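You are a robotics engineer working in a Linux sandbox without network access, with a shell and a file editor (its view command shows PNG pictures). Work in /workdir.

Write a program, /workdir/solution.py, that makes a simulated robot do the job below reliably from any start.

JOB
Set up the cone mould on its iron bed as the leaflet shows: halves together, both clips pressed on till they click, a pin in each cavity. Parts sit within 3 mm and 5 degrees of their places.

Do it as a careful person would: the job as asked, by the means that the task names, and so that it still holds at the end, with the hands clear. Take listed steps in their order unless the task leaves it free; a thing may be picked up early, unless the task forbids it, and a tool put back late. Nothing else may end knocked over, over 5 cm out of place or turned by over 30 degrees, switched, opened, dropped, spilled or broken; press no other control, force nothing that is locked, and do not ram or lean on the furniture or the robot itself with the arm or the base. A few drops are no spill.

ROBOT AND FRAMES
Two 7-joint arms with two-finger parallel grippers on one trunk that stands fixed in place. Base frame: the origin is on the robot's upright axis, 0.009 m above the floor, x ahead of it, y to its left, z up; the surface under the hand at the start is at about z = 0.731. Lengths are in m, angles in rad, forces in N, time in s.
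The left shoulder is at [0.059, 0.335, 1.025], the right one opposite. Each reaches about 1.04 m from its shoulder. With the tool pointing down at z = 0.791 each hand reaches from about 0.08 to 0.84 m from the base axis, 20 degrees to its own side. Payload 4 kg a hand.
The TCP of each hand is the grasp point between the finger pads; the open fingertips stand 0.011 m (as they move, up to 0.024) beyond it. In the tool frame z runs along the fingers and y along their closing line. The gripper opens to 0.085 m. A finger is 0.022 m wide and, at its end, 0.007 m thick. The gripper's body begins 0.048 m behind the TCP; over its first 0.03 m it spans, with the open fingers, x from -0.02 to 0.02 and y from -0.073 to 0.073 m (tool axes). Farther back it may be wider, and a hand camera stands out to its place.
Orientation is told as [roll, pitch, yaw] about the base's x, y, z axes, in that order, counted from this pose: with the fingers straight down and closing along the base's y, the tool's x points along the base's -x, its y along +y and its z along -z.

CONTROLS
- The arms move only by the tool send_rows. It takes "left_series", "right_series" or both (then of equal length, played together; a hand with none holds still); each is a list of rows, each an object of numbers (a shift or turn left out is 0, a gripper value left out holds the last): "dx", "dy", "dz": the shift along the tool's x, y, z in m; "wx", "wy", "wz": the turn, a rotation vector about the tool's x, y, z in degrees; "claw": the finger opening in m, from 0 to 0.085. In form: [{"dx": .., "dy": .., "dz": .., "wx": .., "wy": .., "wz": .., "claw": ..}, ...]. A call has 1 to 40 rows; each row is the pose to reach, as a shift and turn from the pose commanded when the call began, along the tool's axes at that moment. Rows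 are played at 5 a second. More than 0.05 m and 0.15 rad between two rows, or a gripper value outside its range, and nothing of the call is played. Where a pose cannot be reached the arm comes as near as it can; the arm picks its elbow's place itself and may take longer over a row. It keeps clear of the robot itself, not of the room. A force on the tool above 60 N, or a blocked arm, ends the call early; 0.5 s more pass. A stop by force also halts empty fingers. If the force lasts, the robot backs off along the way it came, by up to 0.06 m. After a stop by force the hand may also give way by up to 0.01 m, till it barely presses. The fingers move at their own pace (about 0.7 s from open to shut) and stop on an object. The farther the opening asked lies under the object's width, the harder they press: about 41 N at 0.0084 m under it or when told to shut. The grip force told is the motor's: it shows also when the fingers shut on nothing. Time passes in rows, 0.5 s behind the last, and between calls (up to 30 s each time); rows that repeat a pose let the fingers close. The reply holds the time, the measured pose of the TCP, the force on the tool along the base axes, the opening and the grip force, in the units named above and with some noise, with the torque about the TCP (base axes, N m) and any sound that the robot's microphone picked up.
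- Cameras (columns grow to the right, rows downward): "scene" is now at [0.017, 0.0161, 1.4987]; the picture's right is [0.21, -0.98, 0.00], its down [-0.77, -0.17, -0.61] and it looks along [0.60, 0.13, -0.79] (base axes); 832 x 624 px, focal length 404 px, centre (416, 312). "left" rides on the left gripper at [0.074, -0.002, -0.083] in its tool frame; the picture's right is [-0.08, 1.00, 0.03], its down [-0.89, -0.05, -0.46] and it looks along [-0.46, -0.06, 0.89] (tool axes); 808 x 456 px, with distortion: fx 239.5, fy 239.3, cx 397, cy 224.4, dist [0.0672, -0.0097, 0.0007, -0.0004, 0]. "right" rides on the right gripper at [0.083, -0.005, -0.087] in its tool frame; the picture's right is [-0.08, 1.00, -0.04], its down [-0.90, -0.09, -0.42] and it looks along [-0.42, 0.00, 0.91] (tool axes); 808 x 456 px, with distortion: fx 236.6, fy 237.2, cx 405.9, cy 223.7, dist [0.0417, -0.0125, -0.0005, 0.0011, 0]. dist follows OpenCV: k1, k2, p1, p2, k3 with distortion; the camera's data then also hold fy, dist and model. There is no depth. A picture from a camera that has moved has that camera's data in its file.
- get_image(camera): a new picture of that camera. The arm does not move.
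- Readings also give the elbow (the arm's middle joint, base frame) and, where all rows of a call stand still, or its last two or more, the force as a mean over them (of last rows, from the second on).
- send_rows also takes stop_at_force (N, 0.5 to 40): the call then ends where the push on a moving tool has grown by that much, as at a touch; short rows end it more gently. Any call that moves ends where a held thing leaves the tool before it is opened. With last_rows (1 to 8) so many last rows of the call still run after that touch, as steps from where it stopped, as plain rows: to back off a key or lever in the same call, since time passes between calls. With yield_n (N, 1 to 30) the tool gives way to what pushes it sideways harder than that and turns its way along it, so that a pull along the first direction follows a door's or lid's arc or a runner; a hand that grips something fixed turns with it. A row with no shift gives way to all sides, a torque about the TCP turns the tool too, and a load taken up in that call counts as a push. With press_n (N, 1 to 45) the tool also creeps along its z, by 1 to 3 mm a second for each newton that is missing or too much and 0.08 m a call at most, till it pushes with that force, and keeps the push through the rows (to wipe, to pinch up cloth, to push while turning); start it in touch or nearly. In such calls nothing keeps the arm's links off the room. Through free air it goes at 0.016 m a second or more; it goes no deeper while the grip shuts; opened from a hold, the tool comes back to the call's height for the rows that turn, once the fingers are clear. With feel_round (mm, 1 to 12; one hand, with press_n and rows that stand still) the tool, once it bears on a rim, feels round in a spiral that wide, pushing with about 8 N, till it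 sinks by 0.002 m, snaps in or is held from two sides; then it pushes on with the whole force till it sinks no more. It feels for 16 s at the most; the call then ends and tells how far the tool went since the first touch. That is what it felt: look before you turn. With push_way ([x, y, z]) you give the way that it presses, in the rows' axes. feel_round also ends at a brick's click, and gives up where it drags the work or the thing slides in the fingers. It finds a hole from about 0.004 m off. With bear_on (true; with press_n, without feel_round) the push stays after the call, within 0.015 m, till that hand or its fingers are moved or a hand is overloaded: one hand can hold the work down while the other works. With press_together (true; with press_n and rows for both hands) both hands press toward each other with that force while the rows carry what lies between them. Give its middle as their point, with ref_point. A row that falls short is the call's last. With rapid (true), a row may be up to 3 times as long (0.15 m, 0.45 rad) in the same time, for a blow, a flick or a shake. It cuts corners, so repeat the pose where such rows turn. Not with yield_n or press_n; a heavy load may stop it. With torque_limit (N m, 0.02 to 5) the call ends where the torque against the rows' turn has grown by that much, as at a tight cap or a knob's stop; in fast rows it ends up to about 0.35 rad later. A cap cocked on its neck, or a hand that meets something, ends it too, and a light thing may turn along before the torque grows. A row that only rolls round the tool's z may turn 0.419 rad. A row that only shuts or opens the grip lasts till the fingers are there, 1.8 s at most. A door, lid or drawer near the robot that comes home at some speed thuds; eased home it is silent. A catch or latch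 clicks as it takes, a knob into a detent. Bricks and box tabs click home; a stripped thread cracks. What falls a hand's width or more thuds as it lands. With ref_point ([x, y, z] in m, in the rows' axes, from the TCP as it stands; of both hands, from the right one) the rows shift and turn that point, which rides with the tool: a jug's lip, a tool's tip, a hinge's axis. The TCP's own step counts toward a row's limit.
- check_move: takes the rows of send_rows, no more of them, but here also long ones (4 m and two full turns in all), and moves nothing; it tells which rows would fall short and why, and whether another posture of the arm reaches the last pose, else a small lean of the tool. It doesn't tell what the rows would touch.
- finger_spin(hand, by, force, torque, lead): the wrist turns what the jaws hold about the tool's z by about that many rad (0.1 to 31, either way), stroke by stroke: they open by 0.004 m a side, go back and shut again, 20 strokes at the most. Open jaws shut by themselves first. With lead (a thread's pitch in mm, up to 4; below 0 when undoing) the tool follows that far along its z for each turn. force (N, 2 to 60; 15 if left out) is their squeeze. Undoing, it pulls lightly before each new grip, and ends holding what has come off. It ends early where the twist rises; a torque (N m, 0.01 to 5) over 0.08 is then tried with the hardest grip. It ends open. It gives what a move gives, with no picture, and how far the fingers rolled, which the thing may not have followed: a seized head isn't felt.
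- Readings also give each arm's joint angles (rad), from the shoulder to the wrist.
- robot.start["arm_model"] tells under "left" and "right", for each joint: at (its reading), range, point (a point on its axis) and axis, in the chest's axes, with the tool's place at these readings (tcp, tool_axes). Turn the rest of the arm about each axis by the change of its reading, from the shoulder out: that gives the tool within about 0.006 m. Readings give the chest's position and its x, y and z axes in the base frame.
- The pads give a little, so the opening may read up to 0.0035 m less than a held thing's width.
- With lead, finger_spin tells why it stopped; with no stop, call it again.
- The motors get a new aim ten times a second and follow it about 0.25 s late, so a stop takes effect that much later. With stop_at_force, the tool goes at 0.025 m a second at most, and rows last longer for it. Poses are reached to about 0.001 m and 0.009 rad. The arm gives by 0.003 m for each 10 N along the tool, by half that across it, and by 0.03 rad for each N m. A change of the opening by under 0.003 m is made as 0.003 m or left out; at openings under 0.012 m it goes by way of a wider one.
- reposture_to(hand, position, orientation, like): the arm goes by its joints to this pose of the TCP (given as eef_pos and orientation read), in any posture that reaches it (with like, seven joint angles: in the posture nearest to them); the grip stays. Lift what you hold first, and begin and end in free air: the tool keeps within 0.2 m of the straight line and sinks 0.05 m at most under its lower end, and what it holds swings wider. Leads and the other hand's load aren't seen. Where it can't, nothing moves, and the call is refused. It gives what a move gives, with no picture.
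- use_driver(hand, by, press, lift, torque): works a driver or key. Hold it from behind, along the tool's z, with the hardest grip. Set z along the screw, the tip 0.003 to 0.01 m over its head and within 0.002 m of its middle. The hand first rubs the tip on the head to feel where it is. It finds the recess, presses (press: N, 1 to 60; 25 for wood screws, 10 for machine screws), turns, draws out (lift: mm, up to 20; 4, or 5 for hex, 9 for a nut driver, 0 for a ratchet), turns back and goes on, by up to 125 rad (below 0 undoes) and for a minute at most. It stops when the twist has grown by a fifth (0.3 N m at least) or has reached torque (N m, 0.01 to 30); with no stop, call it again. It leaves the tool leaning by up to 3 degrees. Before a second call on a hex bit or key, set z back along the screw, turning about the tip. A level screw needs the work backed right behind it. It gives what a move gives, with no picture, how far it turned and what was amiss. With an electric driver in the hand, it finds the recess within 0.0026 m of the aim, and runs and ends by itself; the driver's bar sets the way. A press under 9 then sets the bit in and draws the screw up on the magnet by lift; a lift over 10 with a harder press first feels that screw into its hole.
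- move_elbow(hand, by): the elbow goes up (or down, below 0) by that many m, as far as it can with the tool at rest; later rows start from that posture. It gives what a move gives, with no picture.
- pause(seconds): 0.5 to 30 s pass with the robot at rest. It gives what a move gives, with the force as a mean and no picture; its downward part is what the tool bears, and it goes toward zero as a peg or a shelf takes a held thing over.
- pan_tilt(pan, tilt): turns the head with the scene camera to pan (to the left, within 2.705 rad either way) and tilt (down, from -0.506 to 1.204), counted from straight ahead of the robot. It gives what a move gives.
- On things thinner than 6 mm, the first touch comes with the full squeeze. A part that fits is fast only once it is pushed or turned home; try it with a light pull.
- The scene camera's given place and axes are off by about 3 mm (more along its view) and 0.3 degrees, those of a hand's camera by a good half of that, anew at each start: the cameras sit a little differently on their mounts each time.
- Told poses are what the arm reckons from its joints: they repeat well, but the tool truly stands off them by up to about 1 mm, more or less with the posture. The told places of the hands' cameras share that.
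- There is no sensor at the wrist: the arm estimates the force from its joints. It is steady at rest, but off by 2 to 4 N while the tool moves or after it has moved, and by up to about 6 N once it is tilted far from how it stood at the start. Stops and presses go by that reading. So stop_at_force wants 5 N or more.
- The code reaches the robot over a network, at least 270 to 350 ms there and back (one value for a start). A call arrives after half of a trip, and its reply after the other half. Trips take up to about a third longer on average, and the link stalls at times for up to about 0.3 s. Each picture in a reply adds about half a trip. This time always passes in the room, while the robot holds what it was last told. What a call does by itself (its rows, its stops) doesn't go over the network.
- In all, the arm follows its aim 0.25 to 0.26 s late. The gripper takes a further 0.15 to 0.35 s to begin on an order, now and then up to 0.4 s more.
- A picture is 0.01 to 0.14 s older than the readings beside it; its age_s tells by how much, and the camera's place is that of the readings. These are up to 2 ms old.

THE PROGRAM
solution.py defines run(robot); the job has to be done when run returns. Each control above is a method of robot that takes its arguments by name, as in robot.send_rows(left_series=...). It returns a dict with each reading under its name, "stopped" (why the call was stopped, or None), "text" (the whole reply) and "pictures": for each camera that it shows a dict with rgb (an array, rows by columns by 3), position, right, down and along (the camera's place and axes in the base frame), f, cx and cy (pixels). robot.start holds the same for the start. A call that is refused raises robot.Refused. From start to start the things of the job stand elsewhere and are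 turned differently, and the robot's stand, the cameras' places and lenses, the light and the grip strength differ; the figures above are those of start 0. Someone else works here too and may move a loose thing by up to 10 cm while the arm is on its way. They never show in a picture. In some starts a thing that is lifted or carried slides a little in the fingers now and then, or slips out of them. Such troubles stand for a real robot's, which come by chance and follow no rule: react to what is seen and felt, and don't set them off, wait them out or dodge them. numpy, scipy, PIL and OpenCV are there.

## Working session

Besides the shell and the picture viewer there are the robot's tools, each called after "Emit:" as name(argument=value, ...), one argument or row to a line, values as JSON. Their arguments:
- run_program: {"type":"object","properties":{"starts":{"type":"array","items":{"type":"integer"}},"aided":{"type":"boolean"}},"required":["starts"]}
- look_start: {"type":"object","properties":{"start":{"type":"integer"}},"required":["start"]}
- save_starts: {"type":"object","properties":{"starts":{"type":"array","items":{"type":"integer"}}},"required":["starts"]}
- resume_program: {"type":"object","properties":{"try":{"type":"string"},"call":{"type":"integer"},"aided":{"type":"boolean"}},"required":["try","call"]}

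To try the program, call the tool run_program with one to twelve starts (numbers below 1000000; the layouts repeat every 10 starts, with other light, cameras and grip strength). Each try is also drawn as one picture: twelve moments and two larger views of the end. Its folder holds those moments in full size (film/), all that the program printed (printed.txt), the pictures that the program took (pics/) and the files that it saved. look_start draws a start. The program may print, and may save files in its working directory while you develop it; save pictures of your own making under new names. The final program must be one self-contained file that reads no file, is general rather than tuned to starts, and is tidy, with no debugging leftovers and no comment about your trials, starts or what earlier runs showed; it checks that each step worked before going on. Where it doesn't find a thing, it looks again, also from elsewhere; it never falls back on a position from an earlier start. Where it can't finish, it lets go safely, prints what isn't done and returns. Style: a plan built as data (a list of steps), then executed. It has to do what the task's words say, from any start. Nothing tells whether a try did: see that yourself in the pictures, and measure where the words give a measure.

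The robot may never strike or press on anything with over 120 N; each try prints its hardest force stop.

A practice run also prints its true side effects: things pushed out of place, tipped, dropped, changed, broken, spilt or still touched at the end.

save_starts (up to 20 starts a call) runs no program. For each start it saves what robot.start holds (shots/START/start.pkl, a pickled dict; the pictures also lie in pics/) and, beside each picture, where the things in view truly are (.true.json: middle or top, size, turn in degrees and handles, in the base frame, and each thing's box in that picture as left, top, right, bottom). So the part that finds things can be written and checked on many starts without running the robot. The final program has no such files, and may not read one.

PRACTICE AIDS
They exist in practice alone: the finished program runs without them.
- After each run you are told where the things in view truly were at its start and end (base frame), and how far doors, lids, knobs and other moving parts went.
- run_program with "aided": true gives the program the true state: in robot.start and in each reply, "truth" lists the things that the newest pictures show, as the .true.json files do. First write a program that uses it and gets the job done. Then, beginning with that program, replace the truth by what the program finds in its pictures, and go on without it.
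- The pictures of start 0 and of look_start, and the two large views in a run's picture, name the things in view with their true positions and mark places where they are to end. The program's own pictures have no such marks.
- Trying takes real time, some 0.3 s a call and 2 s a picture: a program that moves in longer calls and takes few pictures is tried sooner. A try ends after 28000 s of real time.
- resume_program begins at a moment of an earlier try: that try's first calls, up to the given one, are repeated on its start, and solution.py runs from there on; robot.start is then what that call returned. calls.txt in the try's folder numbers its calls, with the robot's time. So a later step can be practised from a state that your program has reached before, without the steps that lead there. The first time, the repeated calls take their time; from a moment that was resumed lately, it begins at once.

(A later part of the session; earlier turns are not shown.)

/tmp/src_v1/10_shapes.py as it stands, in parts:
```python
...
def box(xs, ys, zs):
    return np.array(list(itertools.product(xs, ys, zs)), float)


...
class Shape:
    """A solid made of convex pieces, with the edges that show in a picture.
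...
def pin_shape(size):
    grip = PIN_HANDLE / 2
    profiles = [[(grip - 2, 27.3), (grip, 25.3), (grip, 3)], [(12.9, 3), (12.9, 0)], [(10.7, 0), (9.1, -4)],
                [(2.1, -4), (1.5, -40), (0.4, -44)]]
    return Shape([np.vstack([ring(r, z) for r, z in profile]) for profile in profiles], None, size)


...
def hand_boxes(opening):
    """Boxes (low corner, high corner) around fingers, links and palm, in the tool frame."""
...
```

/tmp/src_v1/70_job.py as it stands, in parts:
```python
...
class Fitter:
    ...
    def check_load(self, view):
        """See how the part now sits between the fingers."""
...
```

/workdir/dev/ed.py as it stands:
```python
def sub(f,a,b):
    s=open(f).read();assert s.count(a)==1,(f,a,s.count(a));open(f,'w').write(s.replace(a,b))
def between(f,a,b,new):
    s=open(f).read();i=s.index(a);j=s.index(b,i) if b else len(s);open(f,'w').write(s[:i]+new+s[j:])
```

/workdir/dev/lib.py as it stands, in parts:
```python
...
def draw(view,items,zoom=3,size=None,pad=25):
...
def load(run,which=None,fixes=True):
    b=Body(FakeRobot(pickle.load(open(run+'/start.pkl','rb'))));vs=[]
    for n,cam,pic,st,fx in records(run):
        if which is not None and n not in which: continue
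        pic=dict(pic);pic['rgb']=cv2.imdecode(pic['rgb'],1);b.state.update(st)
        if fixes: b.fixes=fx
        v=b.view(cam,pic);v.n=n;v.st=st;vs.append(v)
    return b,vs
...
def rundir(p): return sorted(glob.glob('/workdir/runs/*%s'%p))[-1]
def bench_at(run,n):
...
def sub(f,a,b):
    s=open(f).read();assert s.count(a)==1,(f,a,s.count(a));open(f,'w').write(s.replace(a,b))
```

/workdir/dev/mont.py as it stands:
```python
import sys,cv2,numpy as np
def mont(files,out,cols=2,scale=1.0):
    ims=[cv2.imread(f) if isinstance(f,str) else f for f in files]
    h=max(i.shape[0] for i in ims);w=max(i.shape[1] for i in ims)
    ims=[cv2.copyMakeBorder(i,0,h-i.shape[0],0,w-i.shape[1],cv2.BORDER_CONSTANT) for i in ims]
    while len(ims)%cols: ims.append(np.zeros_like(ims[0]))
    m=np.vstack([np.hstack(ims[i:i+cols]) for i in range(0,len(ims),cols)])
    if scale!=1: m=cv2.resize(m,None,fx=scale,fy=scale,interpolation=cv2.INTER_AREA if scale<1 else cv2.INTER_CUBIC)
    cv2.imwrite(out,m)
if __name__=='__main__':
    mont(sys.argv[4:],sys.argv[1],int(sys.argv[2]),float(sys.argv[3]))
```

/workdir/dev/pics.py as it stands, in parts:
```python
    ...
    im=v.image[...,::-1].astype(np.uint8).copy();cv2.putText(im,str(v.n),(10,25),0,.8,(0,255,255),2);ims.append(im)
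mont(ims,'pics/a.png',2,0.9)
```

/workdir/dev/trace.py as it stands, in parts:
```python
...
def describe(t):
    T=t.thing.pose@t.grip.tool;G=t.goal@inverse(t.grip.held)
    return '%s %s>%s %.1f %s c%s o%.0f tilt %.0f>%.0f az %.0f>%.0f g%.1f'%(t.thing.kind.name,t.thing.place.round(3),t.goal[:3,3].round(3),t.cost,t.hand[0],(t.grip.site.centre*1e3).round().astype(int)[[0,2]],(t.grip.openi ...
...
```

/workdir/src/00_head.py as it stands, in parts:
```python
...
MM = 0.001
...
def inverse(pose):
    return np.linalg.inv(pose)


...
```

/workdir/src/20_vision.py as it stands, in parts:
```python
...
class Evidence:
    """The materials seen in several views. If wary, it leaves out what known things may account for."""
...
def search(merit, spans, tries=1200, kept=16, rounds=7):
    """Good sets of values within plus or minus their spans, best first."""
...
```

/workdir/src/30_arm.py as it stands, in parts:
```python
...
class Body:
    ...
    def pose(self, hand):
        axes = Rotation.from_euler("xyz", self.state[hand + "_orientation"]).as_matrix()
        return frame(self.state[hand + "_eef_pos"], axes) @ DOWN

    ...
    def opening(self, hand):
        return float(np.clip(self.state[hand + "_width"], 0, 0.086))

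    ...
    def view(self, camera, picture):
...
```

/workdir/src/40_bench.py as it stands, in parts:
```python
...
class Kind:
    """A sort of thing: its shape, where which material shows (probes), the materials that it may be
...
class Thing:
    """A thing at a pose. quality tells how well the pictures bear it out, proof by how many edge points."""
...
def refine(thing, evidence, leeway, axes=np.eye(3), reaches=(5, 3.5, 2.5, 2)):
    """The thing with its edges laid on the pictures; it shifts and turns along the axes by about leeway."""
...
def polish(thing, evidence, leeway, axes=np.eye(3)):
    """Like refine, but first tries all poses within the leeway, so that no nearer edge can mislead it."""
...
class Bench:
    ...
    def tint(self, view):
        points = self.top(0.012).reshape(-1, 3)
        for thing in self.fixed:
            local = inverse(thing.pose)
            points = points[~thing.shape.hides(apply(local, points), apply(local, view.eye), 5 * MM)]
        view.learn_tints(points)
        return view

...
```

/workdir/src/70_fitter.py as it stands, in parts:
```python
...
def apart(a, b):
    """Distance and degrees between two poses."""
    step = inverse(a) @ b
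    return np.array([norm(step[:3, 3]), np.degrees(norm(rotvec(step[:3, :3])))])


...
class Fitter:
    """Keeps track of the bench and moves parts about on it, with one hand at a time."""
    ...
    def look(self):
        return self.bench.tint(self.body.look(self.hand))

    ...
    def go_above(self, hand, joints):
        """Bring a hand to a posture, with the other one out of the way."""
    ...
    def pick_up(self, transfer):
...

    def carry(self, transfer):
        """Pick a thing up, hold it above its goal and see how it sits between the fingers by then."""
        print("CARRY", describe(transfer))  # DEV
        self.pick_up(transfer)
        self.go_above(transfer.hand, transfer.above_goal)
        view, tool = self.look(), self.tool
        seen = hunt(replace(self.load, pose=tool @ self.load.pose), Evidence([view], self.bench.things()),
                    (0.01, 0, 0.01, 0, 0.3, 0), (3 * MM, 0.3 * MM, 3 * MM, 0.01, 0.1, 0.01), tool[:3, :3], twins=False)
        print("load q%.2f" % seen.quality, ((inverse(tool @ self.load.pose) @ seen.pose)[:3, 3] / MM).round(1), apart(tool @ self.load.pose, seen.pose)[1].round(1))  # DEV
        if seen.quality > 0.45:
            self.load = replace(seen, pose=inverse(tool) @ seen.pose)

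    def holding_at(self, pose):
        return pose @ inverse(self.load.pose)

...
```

Emit:
run_program(
  starts=[42,43],
)

```text
start 42: the program ran to its end; ended at 863 s after 344 calls; force stops 0; side effects: none; picture: runs/011_start42/film.png
truly, at the start (base frame, m): dark mould half middle [0.465, -0.27, 0.762], turned 18.0 degrees; pale mould half middle [0.735, 0.054, 0.762], turned -57.0 degrees; piercing pin middle [0.487, -0.036, 0.754], turned -156.0 degrees; piercing pin middle [0.929, 0.168, 0.754], turned 81.0 degrees; piercing pin middle [0.518, 0.054, 0.754], turned 5.0 degrees; piercing pin middle [0.752, -0.093, 0.754], turned 10.0 degrees; red spring clip middle [0.63, -0.273, 0.747], turned -155.0 degrees; red spring clip middle [0.608, -0.392, 0.747], turned 19.0 degrees; ring burr middle [0.546, -0.49, 0.75], turned -119.0 degrees; burr spindle middle [0.696, -0.535, 0.815], turned -93.0 degrees; powder drawer middle [0.539, -0.619, 0.756], turned -146.0 degrees; brass hopper middle [0.799, -0.64, 0.767], turned -102.0 degrees
truly, at the end (base frame, m): dark mould half middle [0.656, -0.098, 0.772], turned -92.0 degrees; pale mould half middle [0.64, -0.097, 0.772], turned -92.0 degrees; piercing pin middle [0.65, -0.113, 0.787], turned 72.0 degrees; piercing pin middle [0.646, -0.048, 0.792], turned 73.0 degrees; piercing pin middle [0.648, -0.144, 0.787], turned 87.0 degrees; piercing pin middle [0.651, -0.082, 0.787], turned 72.0 degrees; red spring clip middle [0.654, -0.023, 0.781], turned -92.0 degrees; red spring clip middle [0.648, -0.172, 0.781], turned -90.0 degrees; ring burr middle [0.546, -0.49, 0.75], turned -119.0 degrees; powder drawer middle [0.539, -0.619, 0.756], turned -146.0 degrees
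#226 put a pin in cavity 1: it has not worked
#243 put a pin in cavity 1: no loose pin is to be seen
#259 put a pin in cavity 1: no loose pin is to be seen
#275 put a pin in cavity 1: no loose pin is to be seen
#291 put a pin in cavity 1: no loose pin is to be seen
#309 put a pin in cavity 1: no loose pin is to be seen
#325 put a pin in cavity 1: no loose pin is to be seen
#341 put a pin in cavity 1: neither hand can take the pin as it lies
#344 Not done: put a pin in cavity 1; check the mould

start 43: the program ran to its end; ended at 700 s after 272 calls; force stops 0; side effects: none; picture: runs/011_start43/film.png
truly, at the start (base frame, m): dark mould half middle [0.651, 0.041, 0.753], turned 121.0 degrees; pale mould half middle [0.925, 0.491, 0.753], turned -27.0 degrees; piercing pin middle [0.519, 0.263, 0.745], turned -92.0 degrees; piercing pin middle [0.593, 0.196, 0.745], turned 179.0 degrees; piercing pin middle [0.649, 0.34, 0.745], turned 154.0 degrees; piercing pin middle [0.572, 0.482, 0.745], turned 136.0 degrees; red spring clip middle [0.722, -0.102, 0.739], turned -157.0 degrees; red spring clip middle [0.605, -0.237, 0.739], turned -144.0 degrees; ring burr middle [0.72, -0.29, 0.742], turned -77.0 degrees; burr spindle middle [0.803, -0.271, 0.809], turned -86.0 degrees; powder drawer middle [0.67, -0.408, 0.747], turned -73.0 degrees
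truly, at the end (base frame, m): dark mould half middle [0.715, 0.16, 0.762], turned -86.0 degrees; pale mould half middle [0.7, 0.159, 0.762], turned -86.0 degrees; piercing pin middle [0.709, 0.174, 0.776], turned 80.0 degrees; piercing pin middle [0.713, 0.117, 0.776], turned 78.0 degrees; piercing pin middle [0.705, 0.206, 0.78], turned 79.0 degrees; piercing pin middle [0.71, 0.146, 0.776], turned 79.0 degrees; red spring clip middle [0.705, 0.229, 0.771], turned 95.0 degrees; red spring clip middle [0.714, 0.091, 0.771], turned -86.0 degrees
#46 stand the pale half in front of it: the pale half does not come down on the bed
#272 The cone mould is set up.
```

```bash
cd /workdir && grep -v '^   #' runs/011_start42/log.txt | cut -c1-200 | head -70; sed -n '/STEP put a pin in cavity 1/,/worked/p' runs/011_start42/log.txt | head -30 | cut -c1-160; echo; grep -v '^   #' runs/011_start43/log.txt | cut -c1-200; sed -n '/STEP put a pin in cavity 1/,/inspect/p' runs/011_start43/log.txt | cut -c1-160
```

```text
STEP find the kit
stock 3s pale q0.80 [0.734 0.054 0.762] | dark q0.83 [ 0.462 -0.265  0.763] | clip q0.64 [ 0.61  -0.39   0.747] | clip q0.65 [ 0.625 -0.275  0.747] | pin q0.73 [ 0.483 -0.029  0.752] | pin q0.73 [0.51
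STEP make room around the bed
STEP stand the dark half on the bed
CARRY dark half [ 0.462 -0.265  0.763]>[ 0.66  -0.098  0.749] 0.7 r c[ 0 33] o24 tilt -15>-15 az -161>87 g0.0
seen dark half q0.83 [1.2 0.1]
load q0.79 [-1.2 -0.1 -0.6] 0.8
inspect dark half q0.84 [-0.6  0.1 -0.8] 0.2
STEP stand the pale half in front of it
CARRY pale half [0.734 0.054 0.762]>[ 0.62  -0.096  0.749] 0.5 l c[ 0 33] o24 tilt 15>15 az -57>-93 g0.0
seen pale half q0.92 [0.9 0.1]
load q0.77 [0.3 0.  0.3] 0.6
inspect pale half q0.92 [  0.  -19.8  -0.1] 0.2
STEP push the halves together
inspect dark half q0.86 [-0.3 -0.3 -0.5] 0.1
inspect pale half q0.88 [ 0.1 -0.2 -0.2] 0.2
STEP put the left clip on
CARRY clip [ 0.625 -0.275  0.747]>[ 0.654 -0.023  0.795] 3.3 r c[ 0 -8] o24 tilt 60>-30 az 25>87 g1.2
seen clip q0.79 [0.9 0.3]
load q0.41 [ 2.8 -0.2 -3. ] 14.5
STEP press the left clip till it clicks
inspect pale half q0.89 [ 0.1 -0.3 -0.3] 0.2
inspect clip q0.63 [-0.5  0.1  1.2] 0.2
STEP put the right clip on
CARRY clip [ 0.61  -0.39   0.747]>[ 0.647 -0.172  0.795] 2.8 r c[ 0 -6] o24 tilt -30>60 az -161>87 g0.8
seen clip q0.77 [1.3 0.1]
load q0.82 [  7.3  -0.  -13.6] 19.1
STEP press the right clip till it clicks
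inspect pale half q0.77 [-0.2 -0.3 -0.3] 0.2
inspect clip q0.64 [ 3.9 -0.2 -0.1] 4.5
inspect pale half q0.84 [-0.3 -0.1 -1.2] 0.3
inspect clip q0.63 [-0.  -0.2 -0.2] 4.8
STEP put a pin in cavity 4
CARRY pin [0.518 0.046 0.752]>[ 0.648 -0.145  0.795] 0.9 l c[ 0 20] o24 tilt -23>81 az 96>-3 g0.1
seen pin q0.72 [1.  0.2]
load q0.55 [ 1.4 -0.4 -0.5] 1.3
inspect pin q0.69 [0.2 0.3 0.3] 1.1
STEP put a pin in cavity 3
CARRY pin [ 0.483 -0.029  0.752]>[ 0.65  -0.113  0.795] 1.0 r c[ 0 20] o24 tilt -23>81 az -66>-18 g0.1
seen pin q0.68 [0.1 0.9]
load q0.52 [ 0.8 -0.5 -0.1] 0.3
inspect pin q0.63 [-0.4 -0.   0.2] 0.4
STEP put a pin in cavity 2
CARRY pin [ 0.753 -0.101  0.752]>[ 0.651 -0.082  0.795] 3.5 r c[ 0 20] o24 tilt -23>81 az 100>-18 g0.1
seen pin q0.72 [1.5 0.4]
load q0.54 [ 0.8 -0.3  0.3] 1.4
inspect pin q0.64 [-0.7  0.   0. ] 0.3
STEP put a pin in cavity 1
CARRY pin [0.936 0.166 0.752]>[0.524 0.066 0.752] 3.1 l c[  0 -25] o24 tilt 30>30 az -10>-150 g1.8
seen pin q0.64 [0.4 0.7]
load q0.73 [ 0.9 -0.5 -0. ] 1.4
left q0.63 [1.  1.1]
CARRY pin [0.525 0.067 0.752]>[ 0.653 -0.051  0.795] 1.5 l c[ 0 20] o24 tilt -30>73 az 29>-18 g0.4
seen pin q0.74 [0.8 1.2]
load q0.45 [ 6.9 -0.3 -9.2] 4.2
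inspect pin q0.56 [-0.4 -2.8 -3. ] 7.5
put a pin in cavity 1: it has not worked
inspect dark half q0.67 [-0.6 -0.7 -0.5] 0.4
inspect pale half q0.69 [-0.6 -1.3 -1. ] 0.6
inspect clip q0.60 [-0.4 -1.2  0.1] 0.9
inspect clip q0.55 [-0.2 -0.  -0.1] 2.1
inspect pin q0.35 [-0.8 -3.1 -2.9] 8.6
inspect pin q0.72 [-0.4 -0.9 -0.2] 0.7
inspect pin q0.77 [-0.4 -1.2  0.2] 2.1
inspect pin q0.76 [-0.3 -1.5  0.1] 1.5
stock 5s 
STEP put a pin in cavity 1
put a pin in cavity 1: no loose pin is to be seen
inspect dark half q0.78 [-0.7 -0.6 -0.5] 0.5
inspect pale half q0.68 [-0.4 -1.3 -0.9] 0.6
STEP put a pin in cavity 1
CARRY pin [0.936 0.166 0.752]>[0.524 0.066 0.752] 3.1 l c[  0 -25] o24 tilt 30>30 az -10>-150 g1.8
   #190 495 send r 31 [ 329.6 -420.3 1080.4] e[-0.4 -0.3  0.4] F [-1  2 -2] w85.0
   #191 497 repo r  [ 329.9 -420.1 1080.3]  F [-1  1 -1] w85.0
   #192 504 send l 26 [904.5 171.8 835.3] e[ 0.  -0.1 -0.8] F [ 0  0 -1] w84.6
   #193 505 repo l  [904.8 171.8 836.2]  F [ 0 -1 -1] w84.6
   #194 image left
seen pin q0.64 [0.4 0.7]
   #195 508 send l 7 [904.5 171.8 805.7] e[-0.4 -0.1 -0.3] F [ 0 -1 -1] w27.7
   #196 511 send l 3 [905.3 172.  771.2] e[-0.   0.1 -0.1] F [ 0 -1 -1] w27.7 stop_=8.0
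   #197 513 send l 3 [905.3 172.  771.4] e[-0.   0.1  0.1] F [ 0 -1 -1] w3.9
   #198 515 send l 6 [905.8 171.9 835.4] e[ 0.5  0.  -0.7] F [ 0  0 -1] w3.9
   #199 522 send l 29 [551.3  83.  835.9] e[-0.3  0.6 -0.3] F [2 0 0] w3.9
   #200 525 repo l  [551.4  82.9 835.9]  F [ 2  0 -2] w3.9
   #201 image left
load q0.73 [ 0.9 -0.5 -0. ] 1.4
   #202 528 send l 5 [550.9  81.4 802.1] e[-0.2 -0.5 -0.6] F [2 0 1] w3.9
   #203 530 send l 2 [551.7  82.2 777.1] e[ 0.4 -0.1  0.7] F [ 3  1 -1] w3.9 stop_=8.0
   #204 532 send l 5 [551.6  82.3 772.7] e[0.3 0.  0.3] F [3 1 1] w3.9 stop_=8.0
   #205 533 send l 3 [551.6  82.3 772.7] e[0.3 0.  0.3] F [3 1 0] w18.7
   #206 535 send l 6 [551.7  81.7 835.8] e[ 0.4 -0.6  0.2] F [3 0 0] w18.7
   #207 538 send l 3 [551.6  81.7 835.4] e[ 0.3 -0.6 -0.2] F [ 3  1 -1] w85.0
   #208 image left
left q0.63 [1.  1.1]
CARRY pin [0.525 0.067 0.752]>[ 0.653 -0.051  0.795] 1.5 l c[ 0 20] o24 tilt -30>73 az 29>-18 g0.4
   #209 544 send l 14 [500.3  53.1 831.9] e[-0.3 -0.4  0.2] F [ 0  0 -2] w85.0
   #210 547 repo l  [500.5  53.7 832.1]  F [0 0 1] w85.0
   #211 image left
seen pin q0.74 [0.8 1.2]
   #212 550 send l 7 [499.9  52.7 802.1] e[-0.5 -0.1  0.4] F [0 0 0] w39.4

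STEP find the kit
stock 7s pale q0.81 [0.925 0.493 0.753] | dark q0.72 [0.647 0.041 0.752] | clip q0.59 [ 0.602 -0.238  0.738] | clip q0.61 [ 0.719 -0.102  0.738] | pin q0.66 [0.652 0.348 0.743] | pin q0.67 [0.592 0.20
STEP make room around the bed
STEP stand the dark half on the bed
CARRY dark half [0.647 0.041 0.752]>[0.719 0.162 0.74 ] 0.6 l c[ 0 31] o24 tilt 0>0 az 31>94 g0.0
seen dark half q0.87 [0.6 0.1]
load q0.78 [ 0.3 -0.2 -0.7] 0.4
inspect dark half q0.78 [ 0.  -0.5 -0.3] 0.3
STEP stand the pale half in front of it
CARRY pale half [0.925 0.493 0.753]>[0.681 0.159 0.74 ] 2.4 l c[58 36] o24 tilt -38>-38 az -27>-86 g1.7
seen pale half q0.84 [1.1 0.1]
load q0.80 [-2.4 -0.  -0.1] 0.3
stand the pale half in front of it: the pale half does not come down on the bed
inspect dark half q0.63 [-0.4 -0.8 -0.5] 0.5
inspect pale half q0.05 [-0.3  0.2  0. ] 0.2
stock 3s pale q0.73 [0.923 0.495 0.753] | clip q0.56 [ 0.601 -0.238  0.738] | clip q0.58 [ 0.718 -0.101  0.738] | pin q0.56 [0.578 0.489 0.743] | pin q0.62 [0.592 0.205 0.743] | pin q0.63 [0.653 0.348
STEP stand the pale half in front of it
CARRY pale half [0.923 0.495 0.753]>[0.681 0.159 0.74 ] 2.5 l c[58 36] o24 tilt 38>37 az -27>-86 g1.7
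seen pale half q0.88 [1.1 0.2]
load q0.86 [-0.3 -0.1 -1. ] 0.6
inspect pale half q0.89 [ -0.2 -19.4  -1. ] 0.3
STEP push the halves together
inspect dark half q0.81 [0.3 0.3 0.6] 0.2
inspect pale half q0.91 [-0.2  0.3  0. ] 0.2
STEP put the left clip on
CARRY clip [ 0.718 -0.101  0.738]>[0.705 0.23  0.783] 1.7 l c[ 0 -6] o24 tilt -30>60 az 23>-86 g0.9
seen clip q0.65 [1.5 0.1]
load q0.75 [  7.5  -0.2 -17.6] 21.3
STEP press the left clip till it clicks
inspect pale half q0.83 [-0.3 -0.2 -0.1] 0.3
inspect clip q0.54 [-5.1 -0.1  0.2] 1.8
inspect pale half q0.87 [ 0.2  0.2 -0.7] 0.4
inspect clip q0.68 [-0.2  0.5 -1. ] 5.3
STEP put the right clip on
CARRY clip [ 0.601 -0.238  0.738]>[0.714 0.092 0.783] 2.3 r c[ 0 -7] o24 tilt -30>60 az 36>94 g1.0
seen clip q0.64 [2.  0.2]
load q0.77 [  6.7   0.  -13. ] 22.6
STEP press the right clip till it clicks
inspect pale half q0.84 [ 0.1  0.3 -0.8] 0.4
inspect clip q0.58 [-0.5  0.1  2.2] 1.8
STEP put a pin in cavity 4
CARRY pin [0.592 0.205 0.743]>[0.713 0.118 0.783] 1.5 l c[ 0 21] o24 tilt -23>81 az -93>-11 g0.5
seen pin q0.67 [0.2 0.6]
load q0.34 [ 1.4 -0.  -0.3] 1.8
inspect pin q0.63 [-0.3  0.4  0.2] 0.4
STEP put a pin in cavity 3
CARRY pin [0.578 0.489 0.743]>[0.711 0.147 0.783] 1.8 l c[ 0 21] o24 tilt -23>81 az -135>-11 g0.5
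seen pin q0.62 [1.  0.3]
load q0.38 [  9.    0.1 -13.7] 14.9
inspect pin q0.60 [-0.9 -1.4  1.7] 2.0
STEP put a pin in cavity 2
CARRY pin [0.511 0.265 0.743]>[0.709 0.176 0.783] 3.4 l c[ 0 21] o24 tilt -23>80 az -2>-11 g0.6
seen pin q0.70 [0.4 0.3]
load q0.38 [ 1.4  0.6 -0.1] 1.9
inspect pin q0.57 [ 0.  -0.4  0.2] 3.4
STEP put a pin in cavity 1
CARRY pin [0.653 0.348 0.743]>[0.525 0.071 0.743] 1.0 l c[ 0 19] o24 tilt -0>0 az -34>-2 g0.1
seen pin q0.55 [0.3 1.4]
load q0.40 [ 0.6 -0.7 -0. ] 1.1
left q0.67 [1.5 1.2]
CARRY pin [0.526 0.072 0.743]>[0.707 0.205 0.783] 1.8 r c[ 0 21] o24 tilt -23>80 az 1>-11 g0.5
seen pin q0.68 [2.  0.1]
load q0.61 [ 2.7 -0.4 -2.6] 0.9
inspect pin q0.54 [-0.2  1.4 -1.3] 3.4
STEP check the mould
inspect dark half q0.61 [-0.1  0.4  0.6] 0.3
inspect pale half q0.83 [-0.7  0.  -0.7] 0.5
inspect clip q0.72 [-0.1  0.4  1.2] 1.1
inspect clip q0.69 [-0.4 -0.   0.7] 0.5
inspect pin q0.49 [-1.7 -1.1  2. ] 6.3
inspect pin q0.63 [-0.5  0.1  0.2] 1.4
inspect pin q0.63 [-1.1 -0.3  0.6] 1.6
inspect pin q0.56 [-0.5  0.5 -0.1] 0.9
The cone mould is set up.
STEP put a pin in cavity 1
CARRY pin [0.653 0.348 0.743]>[0.525 0.071 0.743] 1.0 l c[ 0 19] o24 tilt -0>0 az -34>-2 g0.1
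   #224 578 send l 26 [660.5 364.5 821.9] e[-0.2 -0.2  0.3] F [ 3  3 -2] w85.2
   #225 581 repo l  [660.7 364.6 822.2]  F [2 0 0] w85.2
   #226 image left
seen pin q0.55 [0.3 1.4]
   #227 584 send l 6 [660.3 364.1 791.5] e[-0.2 -0.4 -0.1] F [2 1 0] w38.0
   #228 586 send l 3 [660.8 364.5 756.6] e[ 0.  -0.5 -0.1] F [2 0 0] w38.0 stop_=8.0
   #229 588 send l 3 [660.8 364.5 756.9] e[ 0.  -0.5  0.2] F [3 0 0] w14.4
   #230 590 send l 6 [660.7 364.4 822.5] e[-0.1 -0.6  0.5] F [ 1  2 -1] w14.4
   #231 597 send l 27 [507.6  71.  821.4] e[ 0.7 -0.2 -0.1] F [ 1  3 -1] w14.4
   #232 599 repo l  [507.3  71.  821.3]  F [2 2 0] w14.4
   #233 image left
load q0.40 [ 0.6 -0.7 -0. ] 1.1
   #234 602 send l 5 [506.6  71.  785.9] e[-0.3 -0.2 -0.6] F [ 2  2 -1] w14.4
   #235 604 send l 2 [507.2  71.3 760.2] e[-0.  0.  0.] F [2 2 1] w14.4 stop_=8.0
   #236 605 send l 5 [507.3  71.2 756.8] e[ 0.1 -0.1  0.6] F [2 1 2] w14.4 stop_=8.0
   #237 607 send l 3 [507.3  71.1 756.1] e[ 0.1 -0.2 -0.1] F [1 1 0] w29.6
   #238 609 send l 6 [507.1  71.2 821.5] e[-0.1 -0.1  0.1] F [ 2  1 -1] w29.6
   #239 612 send l 3 [507.2  71.1 821.5] e[-0.  -0.2  0.1] F [ 2  1 -2] w85.2
   #240 image left
left q0.67 [1.5 1.2]
CARRY pin [0.526 0.072 0.743]>[0.707 0.205 0.783] 1.8 r c[ 0 21] o24 tilt -23>80 az 1>-11 g0.5
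   #241 618 send l 16 [ 329.6  309.9 1079.7] e[-0.4 -0.1 -0.3] F [3 2 0] w85.2
   #242 624 send r 24 [499.2  71.  824. ] e[-0.1 -0.7  0.1] F [ 0 -2 -2] w85.2
   #243 626 repo r  [499.5  71.6 823.8]  F [ 0 -2 -2] w85.2
   #244 image right
seen pin q0.68 [2.  0.1]
   #245 629 send r 6 [500.   69.4 794.1] e[ 0.1 -0.4  0.1] F [ 1  1 -1] w38.4
   #246 631 send r 3 [499.1  70.1 759. ] e[-0.6 -0.1  0. ] F [ 0 -1  0] w38.4 stop_=8.0
   #247 633 send r 3 [499.2  70.3 759.4] e[-0.5  0.1  0.4] F [ 0 -1  0] w14.4
   #248 635 send r 6 [499.3  70.1 823.4] e[-0.4 -0.1  0. ] F [ 1  1 -4] w14.4
   #249 638 repo r  [517.7  82.5 828.4]  F [-1  0 -3] w14.4
   #250 640 repo r  [544.4 102.4 835.2]  F [ 0 -2 -1] w14.4
   #251 644 repo r  [614.8 155.8 852.8]  F [0 0 0] w14.4
   #252 648 repo r  [659.5 189.  864.1]  F [-2  2 -1] w14.4
   #253 651 repo r  [685.5 209.7 871.9]  F [-2  1 -2] w14.4
   #254 image right
load q0.61 [ 2.7 -0.4 -2.6] 0.9
   #255 653 send r 2 [684.2 209.6 863.9] e[ 0.1 -0.4  0.1] F [-2  2 -2] w14.4
   #256 656 send r 3 [684.  209.9 811.7] e[-0.  -0.6  0.1] F [-1  0 -1] w14.4 stop_=8.0
   #257 658 send r 5 [684.1 210.2 811.6] e[ 0.1 -0.3  4. ] F [-2 -1  4] w14.4 stop_=8.0
   #258 660 send r 3 [684.  210.2 811.6] e[-0.  -0.3  4. ] F [-1  1 -1] w20.0
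   #259 662 send r 6 [683.8 210.  868.2] e[-0.2 -0.5  0.3] F [-1  2 -3] w20.0
   #260 664 send r 3 [683.7 210.1 867.8] e[-0.3 -0.4 -0.1] F [-1  2 -3] w85.2
   #261 image right
inspect pin q0.54 [-0.2  1.4 -1.3] 3.4
```

```bash
cd /workdir && cat > dev/loads.py <<'E'
from lib import *
import re
ims=[]
for r in sys.argv[1:]:
    run=rundir(r);L=open(run+'/log.txt').read().split('\n')
    ns=[(int(re.search(r'#(\d+)',L[i-1])[1]),l) for i,l in enumerate(L) if l.startswith('load')]
    for n,l in ns:
        B=bench_at(run,n)
        if 'half' in B.load.kind.name: continue
        b,(v,)=load(run,[n]);T=b.pose(v.camera)
        im=draw(v,[(B.load.shape,T@B.load.pose)],size=(380,330),pad=30);cv2.putText(im,'%d %s'%(n,l[5:]),(3,15),0,.45,(0,255,255),1);ims.append(im)
mont(ims,'pics/a.png',5,1)
E
python3 dev/loads.py start42 start43
```

```text
(no output)
```

View /workdir/pics/a.png

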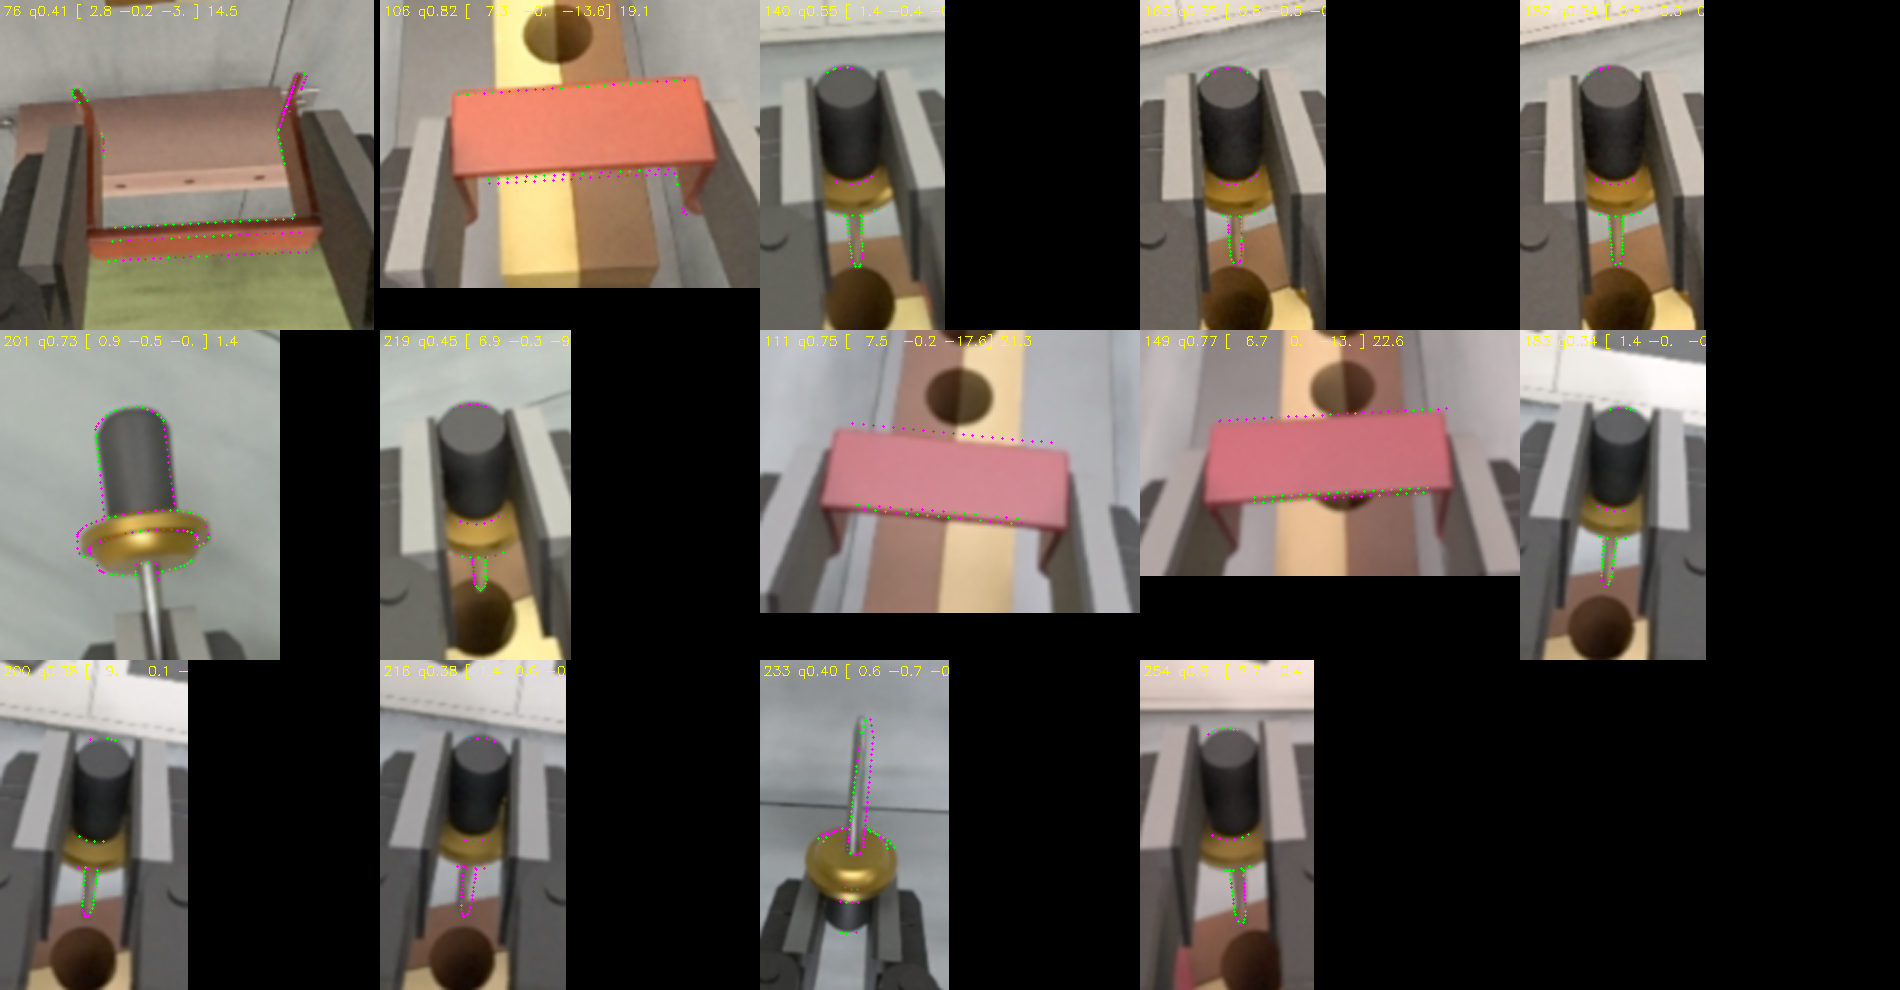

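```bash
cd /workdir && sed -n '/STEP stand the pale/,/STEP put the right/p' runs/011_start43/log.txt | cut -c1-130 | grep -v 'image\|10[34][0-9]\.[0-9 ]\]'; python3 - <<'E'
import sys;sys.path.insert(0,'dev')
from lib import *
run=rundir('start43');n=44;B=bench_at(run,n);b,(v,)=load(run,[n]);T=b.pose(v.camera)
mont([draw(v,[(B.load.shape,T@B.load.pose),(B.bed.shape,B.bed.pose)],size=(1000,800),pad=30)],'pics/a.png',1,1)
E
```

```text
STEP stand the pale half in front of it
CARRY pale half [0.925 0.493 0.753]>[0.681 0.159 0.74 ] 2.4 l c[58 36] o24 tilt -38>-38 az -27>-86 g1.7
   #36 104 send l 16 [864.  524.  843.7] e[-0.5  0.4 -0.5] F [1 1 0] w85.2
seen pale half q0.84 [1.1 0.1]
   #38 106 send l 7 [863.5 523.1 813.8] e[-0.4 -0.1  0.4] F [2 0 0] w43.2
   #39 109 send l 3 [864.  523.7 777.4] e[-0.4  0.3 -0.6] F [3 2 1] w43.2 stop_=8.0
   #40 111 send l 3 [864.1 523.5 777.9] e[-0.3  0.1 -0.1] F [2 1 1] w18.4
   #41 113 send l 6 [864.2 523.4 843.7] e[-0.2 -0.  -0.1] F [ 0  0 -3] w18.4
   #42 118 send l 20 [676.3 226.6 852.8] e[ 0.  -0.  -0.1] F [1 1 1] w18.4
   #43 120 repo l  [676.5 226.2 853.5]  F [2 0 0] w18.4
load q0.80 [-2.4 -0.  -0.1] 0.3
   #45 122 send l 4 [660.5 228.2 819.3] e[-0.3  0.3 -0.1] F [3 2 0] w18.4
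   #46 125 send l 2 [661.6 227.1 795.9] e[ 0.5 -0.5  6.3] F [2 2 0] w18.4 stop_=8.0 stopped in row 2 (left hand): TOUCH stopped in
stand the pale half in front of it: the pale half does not come down on the bed
   #47 126 send l 5 [661.  227.4 853.6] e[-0.6  0.3  0.1] F [ 2  2 -1] w18.4
   #48 132 send l 20 [865.7 523.2 844.5] e[ 1.2 -0.4  0.3] F [ 2  2 -1] w18.4
   #49 134 repo l  [864.3 523.6 844.7]  F [ 0  1 -2] w18.4
   #50 136 send l 5 [862.6 524.6 810.1] e[ 0.1 -0.2  0.6] F [3 2 0] w18.4
   #51 138 send l 2 [863.  525.1 783.4] e[ 0.6 -0.1  1.6] F [1 1 2] w18.4 stop_=8.0
   #52 140 send l 5 [863.  525.3 779.2] e[0.6 0.1 1.4] F [2 0 3] w18.4 stop_=8.0
   #53 143 send l 3 [862.6 525.3 777.9] e[0.2 0.1 0.1] F [ 1  1 -1] w28.0
   #54 145 send l 6 [862.  525.2 844.7] e[-0.4  0.   0.1] F [ 2  0 -1] w28.0
   #55 147 send l 3 [862.  525.1 844.6] e[-0.4 -0.1 -0. ] F [ 2  0 -1] w85.2
   #56 154 repo l  [551.7 399.3 982.1]  F [2 0 1] w85.2
   #57 157 repo l  [ 329.7  309.7 1079.5]  F [4 2 2] w85.2
   #65 169 send l 13 [ 329.6  310.4 1079.5] e[-0.4  0.4 -0.5] F [2 0 1] w85.2
   #72 180 send r 9 [ 330.1 -420.  1080.4] e[0.1 0.  0.4] F [ 0 -1 -2] w85.2
inspect dark half q0.63 [-0.4 -0.8 -0.5] 0.5
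inspect pale half q0.05 [-0.3  0.2  0. ] 0.2
stock 3s pale q0.73 [0.923 0.495 0.753] | clip q0.56 [ 0.601 -0.238  0.738] | clip q0.58 [ 0.718 -0.101  0.738] | pin q0.56 [0.578
STEP stand the pale half in front of it
CARRY pale half [0.923 0.495 0.753]>[0.681 0.159 0.74 ] 2.5 l c[58 36] o24 tilt 38>37 az -27>-86 g1.7
   #73 189 repo r  [ 329.7 -419.9 1080. ]  F [ 0 -1 -1] w85.2
   #74 196 send l 25 [862.9 525.3 844.1] e[-0.3 -0.1  0.3] F [ 2  1 -1] w85.2
   #75 198 repo l  [863.1 525.2 843.7]  F [3 1 0] w85.2
seen pale half q0.88 [1.1 0.2]
   #77 200 send l 7 [862.3 524.4 813.5] e[-0.1 -0.3 -0. ] F [1 0 0] w42.4
   #78 203 send l 3 [862.7 524.4 778. ] e[ 0.1 -0.6 -0.6] F [1 2 0] w42.4 stop_=8.0
   #79 205 send l 3 [862.7 524.6 778.2] e[ 0.1 -0.4 -0.4] F [2 2 1] w18.4
   #80 207 send l 6 [862.4 525.2 843.9] e[-0.2  0.2 -0.2] F [ 1  1 -1] w18.4
   #81 212 send l 20 [675.9 226.7 852.9] e[-0.4  0.1 -0.1] F [2 3 0] w18.4
   #82 214 repo l  [676.6 226.6 852.6]  F [1 1 0] w18.4
load q0.86 [-0.3 -0.1 -1. ] 0.6
   #84 216 send l 4 [660.9 225.6 819.4] e[ 0.1 -0.5 -0.5] F [3 1 0] w18.4
   #85 218 send l 2 [661.4 226.6 790.4] e[0.5 0.1 0. ] F [2 1 1] w18.4 stop_=8.0
   #86 220 send l 2 [676.1 226.6 790.3] e[-0.2 -1.  -0.2] F [ 0 -1  1] w18.4 stop_=12
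   #87 221 send l 4 [676.2 226.9 788.2] e[-0.1 -0.7  0.7] F [2 0 1] w18.4 stop_=6
   #88 223 send l 3 [676.4 228.  787.1] e[ 0.1  0.4 -0.4] F [2 1 0] w23.2
   #89 225 send l 6 [676.1 228.2 852.8] e[-0.2  0.6 -0.2] F [2 1 1] w23.2
   #90 227 send l 3 [676.1 227.6 852.8] e[-0.2  0.  -0.2] F [3 1 1] w84.8
inspect pale half q0.89 [ -0.2 -19.4  -1. ] 0.3
STEP push the halves together
   #92 232 send l 9 [729.7 162.5 830.5] e[ 0.3 -0.1 -0.5] F [2 0 0] w84.8
   #93 233 send l 2 [703.9 160.6 820.5] e[-0.1 -0.4 -0.5] F [ 3  1 -1] w84.8
   #94 236 send l 3 [704.2 161.6 766.4] e[-0.1  0.4 -0.2] F [1 1 0] w84.8 stop_=8.0
   #95 239 send l 11 [730.5 162.7 766.1] e[-1.1 -0.2 -0.5] F [-1  2  1] w85.2 stop_=25
   #96 240 send l 2 [724.2 162.6 766.8] e[0.6 0.2 0.2] F [2 2 1] w84.8
   #97 242 send l 4 [710.1 161.1 779.1] e[-0.1 -0.3 -0. ] F [2 1 1] w84.8 stop_=8.0
   #98 248 send l 3 [710.2 161.3 778.6] e[-0.  -0.1 -0.5] F [1 2 1] w37.2
   #99 250 send l 3 [710.2 161.4 778.6] e[-0.  -0.  -0.5] F [1 2 1] w85.2
   #100 252 send l 5 [710.6 161.7 830.9] e[ 0.4  0.3 -0.1] F [ 1  1 -1] w85.2
inspect dark half q0.81 [0.3 0.3 0.6] 0.2
inspect pale half q0.91 [-0.2  0.3  0. ] 0.2
STEP put the left clip on
CARRY clip [ 0.718 -0.101  0.738]>[0.705 0.23  0.783] 1.7 l c[ 0 -6] o24 tilt -30>60 az 23>-86 g0.9
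   #102 260 send l 18 [ 708.5 -105.5  822. ] e[-0.2 -0.1 -0.1] F [ 3  3 -2] w85.2
   #103 262 repo l  [ 708.8 -105.2  822.1]  F [ 2  1 -2] w85.2
seen clip q0.65 [1.5 0.1]
   #105 265 send l 7 [ 709.8 -106.   791.9] e[-0.2  0.1 -0.1] F [1 2 0] w66.4
   #106 267 send l 3 [ 710.4 -106.   756.5] e[ 0.2  0.2 -0.6] F [ 1  2 -1] w66.4 stop_=8.0
   #107 269 send l 3 [ 710.5 -106.2  757. ] e[ 0.3 -0.  -0.1] F [2 2 0] w42.0
   #108 271 send l 6 [ 710.2 -106.6  822.6] e[-0.  -0.4  0.4] F [ 2  0 -3] w42.0
   #109 278 send l 30 [704.5 249.2 849.4] e[0.3 0.  0.1] F [ 1  0 -2] w42.0
   #110 281 repo l  [704.8 248.7 849.2]  F [ 3  2 -3] w42.0
load q0.75 [  7.5  -0.2 -17.6] 21.3
   #112 283 send l 4 [704.4 247.7 847.9] e[-0.1 -0.4 -0.3] F [2 1 1] w42.0
   #113 286 send l 3 [704.7 248.4 813. ] e[ 0.  -0.  -0.4] F [1 3 2] w42.0 stop_=8.0
   #114 287 send l 5 [704.7 248.5 809.2] e[ 0.   0.1 -0.2] F [2 0 1] w42.0 stop_=8.0
   #115 289 send l 3 [704.8 248.5 809.3] e[ 0.1  0.1 -0.1] F [2 0 2] w54.4
   #116 291 send l 4 [704.7 248.6 849.8] e[0.  0.2 0.5] F [1 1 0] w54.4
   #117 293 send l 3 [704.6 248.7 849.5] e[-0.1  0.3  0.2] F [1 1 0] w85.2
STEP press the left clip till it clicks
   #118 298 send l 13 [ 895.1  289.4 1086.1] e[ 0.1 -0.2 -0.1] F [ 1 -1 -2] w85.2
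   #119 306 send l 40 [784.8 272.8 869.5] e[ 0.2 -0.2  0.2] F [2 1 0] w85.2
   #120 308 send l 5 [705.3 230.2 857. ] e[-0.1 -0.2  0.3] F [ 2  1 -1] w85.2
   #121 310 repo l  [705.5 230.5 856.5]  F [ 3  2 -2] w85.2
inspect pale half q0.83 [-0.3 -0.2 -0.1] 0.3
inspect clip q0.54 [-5.1 -0.1  0.2] 1.8
   #123 312 send l 5 [705.1 235.  816.5] e[-0.  -0.1 -0.2] F [ 2  2 -1] w56.4
   #124 314 send l 2 [704.7 234.7 791.8] e[-0.5 -0.5 -0. ] F [1 2 1] w56.4 stop_=8.0
   #125 317 send l 3 [704.8 234.7 792. ] e[-0.4 -0.5  0.2] F [2 2 0] w42.0
   #126 319 send l 6 [705.8 230.4 792.1] e[ 0.3 -0.  -0.2] F [ 4  3 -2] w42.0 stop_=8.0
   #127 321 send l 3 [705.9 230.6 792.1] e[ 0.4  0.2 -0.2] F [ 4  3 -2] w85.2
   #128 323 send l 6 [705.5 230.3 856.5] e[-0.  -0.1 -0.2] F [ 2  2 -1] w85.2
inspect pale half q0.87 [ 0.2  0.2 -0.7] 0.4
inspect clip q0.68 [-0.2  0.5 -1. ] 5.3
   #130 326 send l 3 [705.5 230.3 856.5] e[-0.  -0.1 -0.2] F [ 2  2 -1] w0.0
   #131 327 send l 3 [705.5 230.7 825.6] e[ 0.1  0.3 -0.2] F [1 2 0] w0.0
   #132 331 send l 14 [705.7 230.2 809. ] e[0.3 0.2 1.9] F [2 1 5] w0.0 stop_=6
   #133 332 send l 5 [705.7 230.2 808.9] e[0.3 0.2 1.8] F [-1  2 12] w0.0 press=12
   #134 334 send l 5 [705.7 230.2 808.7] e[0.3 0.2 1.6] F [-4  3 19] w0.0 press=18
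   #135 336 send l 5 [705.6 230.  808.7] e[ 0.2 -0.   1.6] F [-6  3 24] w0.0 press=24 heard: snap heard
   #136 338 send l 5 [705.1 229.1 841. ] e[ -0.3  -0.9 -13.9] F [ 0  1 -1] w0.0
   #137 339 send l 3 [705.5 229.9 856.6] e[0.4 0.8 0.1] F [ 2  0 -2] w0.0
STEP put the right clip on
```

View /workdir/pics/a.png

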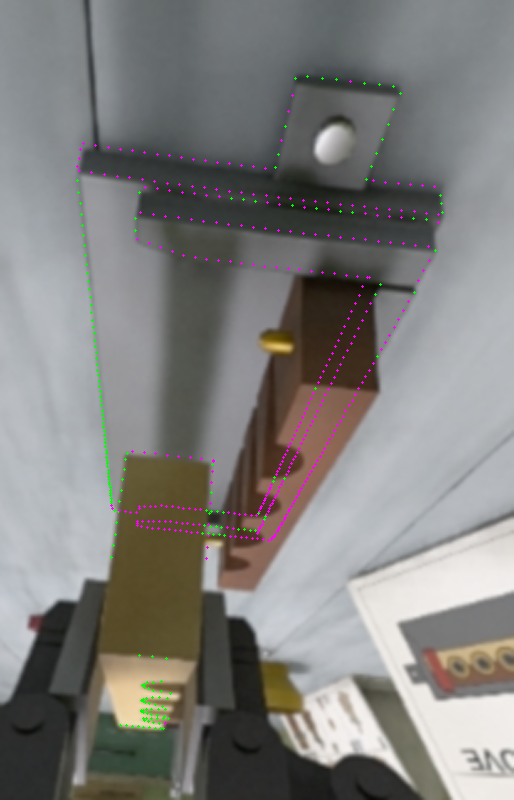

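```bash
cd /workdir && python3 - <<'E'
import sys;sys.path.insert(0,'dev')
from ed import *
f='src/70_fitter.py'
between(f,'    def carry(','    def holding_at','''    def check_load(self, view):
        """See whether the load has slid in the fingers, and if it clearly has, where to."""
        tool = self.tool
        fingers = Shape([box(*corners.T / MM) for corners in hand_boxes(self.width + 3 * MM)[:10]])
        view.open[4:-4, 4:-4] = 1
        evidence = Evidence([view], [Thing(Kind("fingers", fingers), tool)])
        guess, leeway = replace(self.load, pose=tool @ self.load.pose), np.array([MM, 0.5 * MM, MM, 0.01, 0.02, 0.01])
        still = refine(guess, evidence, leeway / 3, tool[:3, :3], (3, 2.5, 2))
        slid = max((polish(guess, evidence, leeway * (far, 1, far, 1, 2 * far, 1), tool[:3, :3]) for far in (4, 10)),
                   key=lambda thing: thing.quality)
        print("load", *("q%.2f %s %.1f" % (t.quality, ((t.place - guess.place) @ tool[:3, :3] / MM).round(1), apart(guess.pose, t.pose)[1]) for t in (still, slid)))  # DEV
        if slid.quality > still.quality + 0.15:
            self.load = replace(slid, pose=inverse(tool) @ slid.pose)

    def carry(self, transfer):
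        """Pick a thing up and hold it above its goal."""
        print("CARRY", describe(transfer))  # DEV
        self.pick_up(transfer)
        self.go_above(transfer.hand, transfer.above_goal)
        self.check_load(self.look())

''')
sub('src/10_shapes.py',"profiles = [[(grip - 2, 27.3), (grip, 25.3), (grip, 3)],","profiles = [[(grip - 2, 27.3), (grip, 25.3), (grip, 3)],")
E
cat > dev/loads.py <<'E'
from lib import *
import re
ims=[]
for r in sys.argv[1:]:
    run=rundir(r);L=open(run+'/log.txt').read().split('\n')
    ns=[(int(re.search(r'#(\d+)',L[i-1])[1]),l) for i,l in enumerate(L) if l.startswith('load')]
    for n,l in ns:
        B=bench_at(run,n)
        b,(v,)=load(run,[n]);T=b.pose(v.camera)
        F=Fitter.__new__(Fitter);F.body=b;F.bench=B;F.hand=v.camera;F.load=B.load;F.width=b.opening(v.camera);print(n,B.load.kind.name,end=' ');F.check_load(B.tint(v))
        if 'half' in B.load.kind.name: continue
        im=draw(v,[(B.load.shape,T@F.load.pose)],size=(380,330),pad=30);cv2.putText(im,'%d'%n,(3,15),0,.45,(0,255,255),1);ims.append(im)
mont(ims,'pics/a.png',5,1)
E
python3 dev/loads.py start42 start43
```

```text
27 dark half load q0.76 [-0.7 -0.   0.7] 0.7 q0.76 [-0.8 -0.   0.8] 0.7
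46 pale half load q0.73 [-0.2  0.3 -0.3] 0.3 q0.74 [-0.1  0.2 -0.4] 0.5
76 clip load q0.34 [ 0.3 -0.2  0.4] 0.2 q0.37 [-0.4 -0.3  1. ] 0.4
106 clip load q0.55 [ 0.3 -0.   0.7] 0.2 q0.65 [-0.1  0.1  1.3] 1.7
140 pin load q0.56 [0.2 0.2 0.1] 0.2 q0.67 [ 2.3  0.4 -1.1] 4.0
163 pin load q0.66 [0.2 0.2 0.1] 0.2 q0.68 [ 0.8  0.2 -0.3] 0.7
182 pin load q0.63 [0.3 0.1 0.2] 0.1 q0.69 [ 2.4  0.1 -1. ] 3.7
201 pin load q0.61 [-0.2  0.3 -0.1] 0.3 q0.69 [-0.5  0.4  0.5] 1.4
219 pin load q0.54 [0.2 0.1 0.1] 0.2 q0.56 [0.1 0.2 0.4] 0.7
27 dark half load q0.75 [-0.2 -0.4  0.5] 0.2 q0.75 [-0.4 -0.4  0.7] 0.2
44 pale half load q0.79 [-0.2 -0.1  0. ] 0.1 q0.85 [-1.2 -0.1  0.9] 0.2
83 pale half load q0.82 [-0.2 -0.4  0.6] 0.4 q0.85 [-0.3 -0.3  1. ] 0.6
111 clip load q0.62 [-0.5  0.2 -0.4] 0.0 q0.67 [-2.   0.2  0.2] 3.6
149 clip load q0.42 [-0.2 -0.3 -0. ] 0.1 q0.56 [ 0.1 -0.7 -0.8] 1.3
183 pin load q0.61 [0.2 0.  0.1] 0.1 q0.65 [ 2.7 -0.  -1.2] 5.4
200 pin load q0.56 [-0.2  0.1 -0.2] 0.1 q0.56 [ 1.2  0.2 -1. ] 5.0
216 pin load q0.37 [ 0.4 -0.1  0.3] 0.1 q0.54 [ 2.3 -0.4  0. ] 6.3
233 pin load q0.40 [ 0.3 -0.1  0.2] 0.1 q0.60 [-0.7 -0.8  1.8] 0.5
254 pin load q0.61 [-0.   0.2  0.1] 0.1 q0.69 [-1.4  0.3  2.1] 0.8
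```

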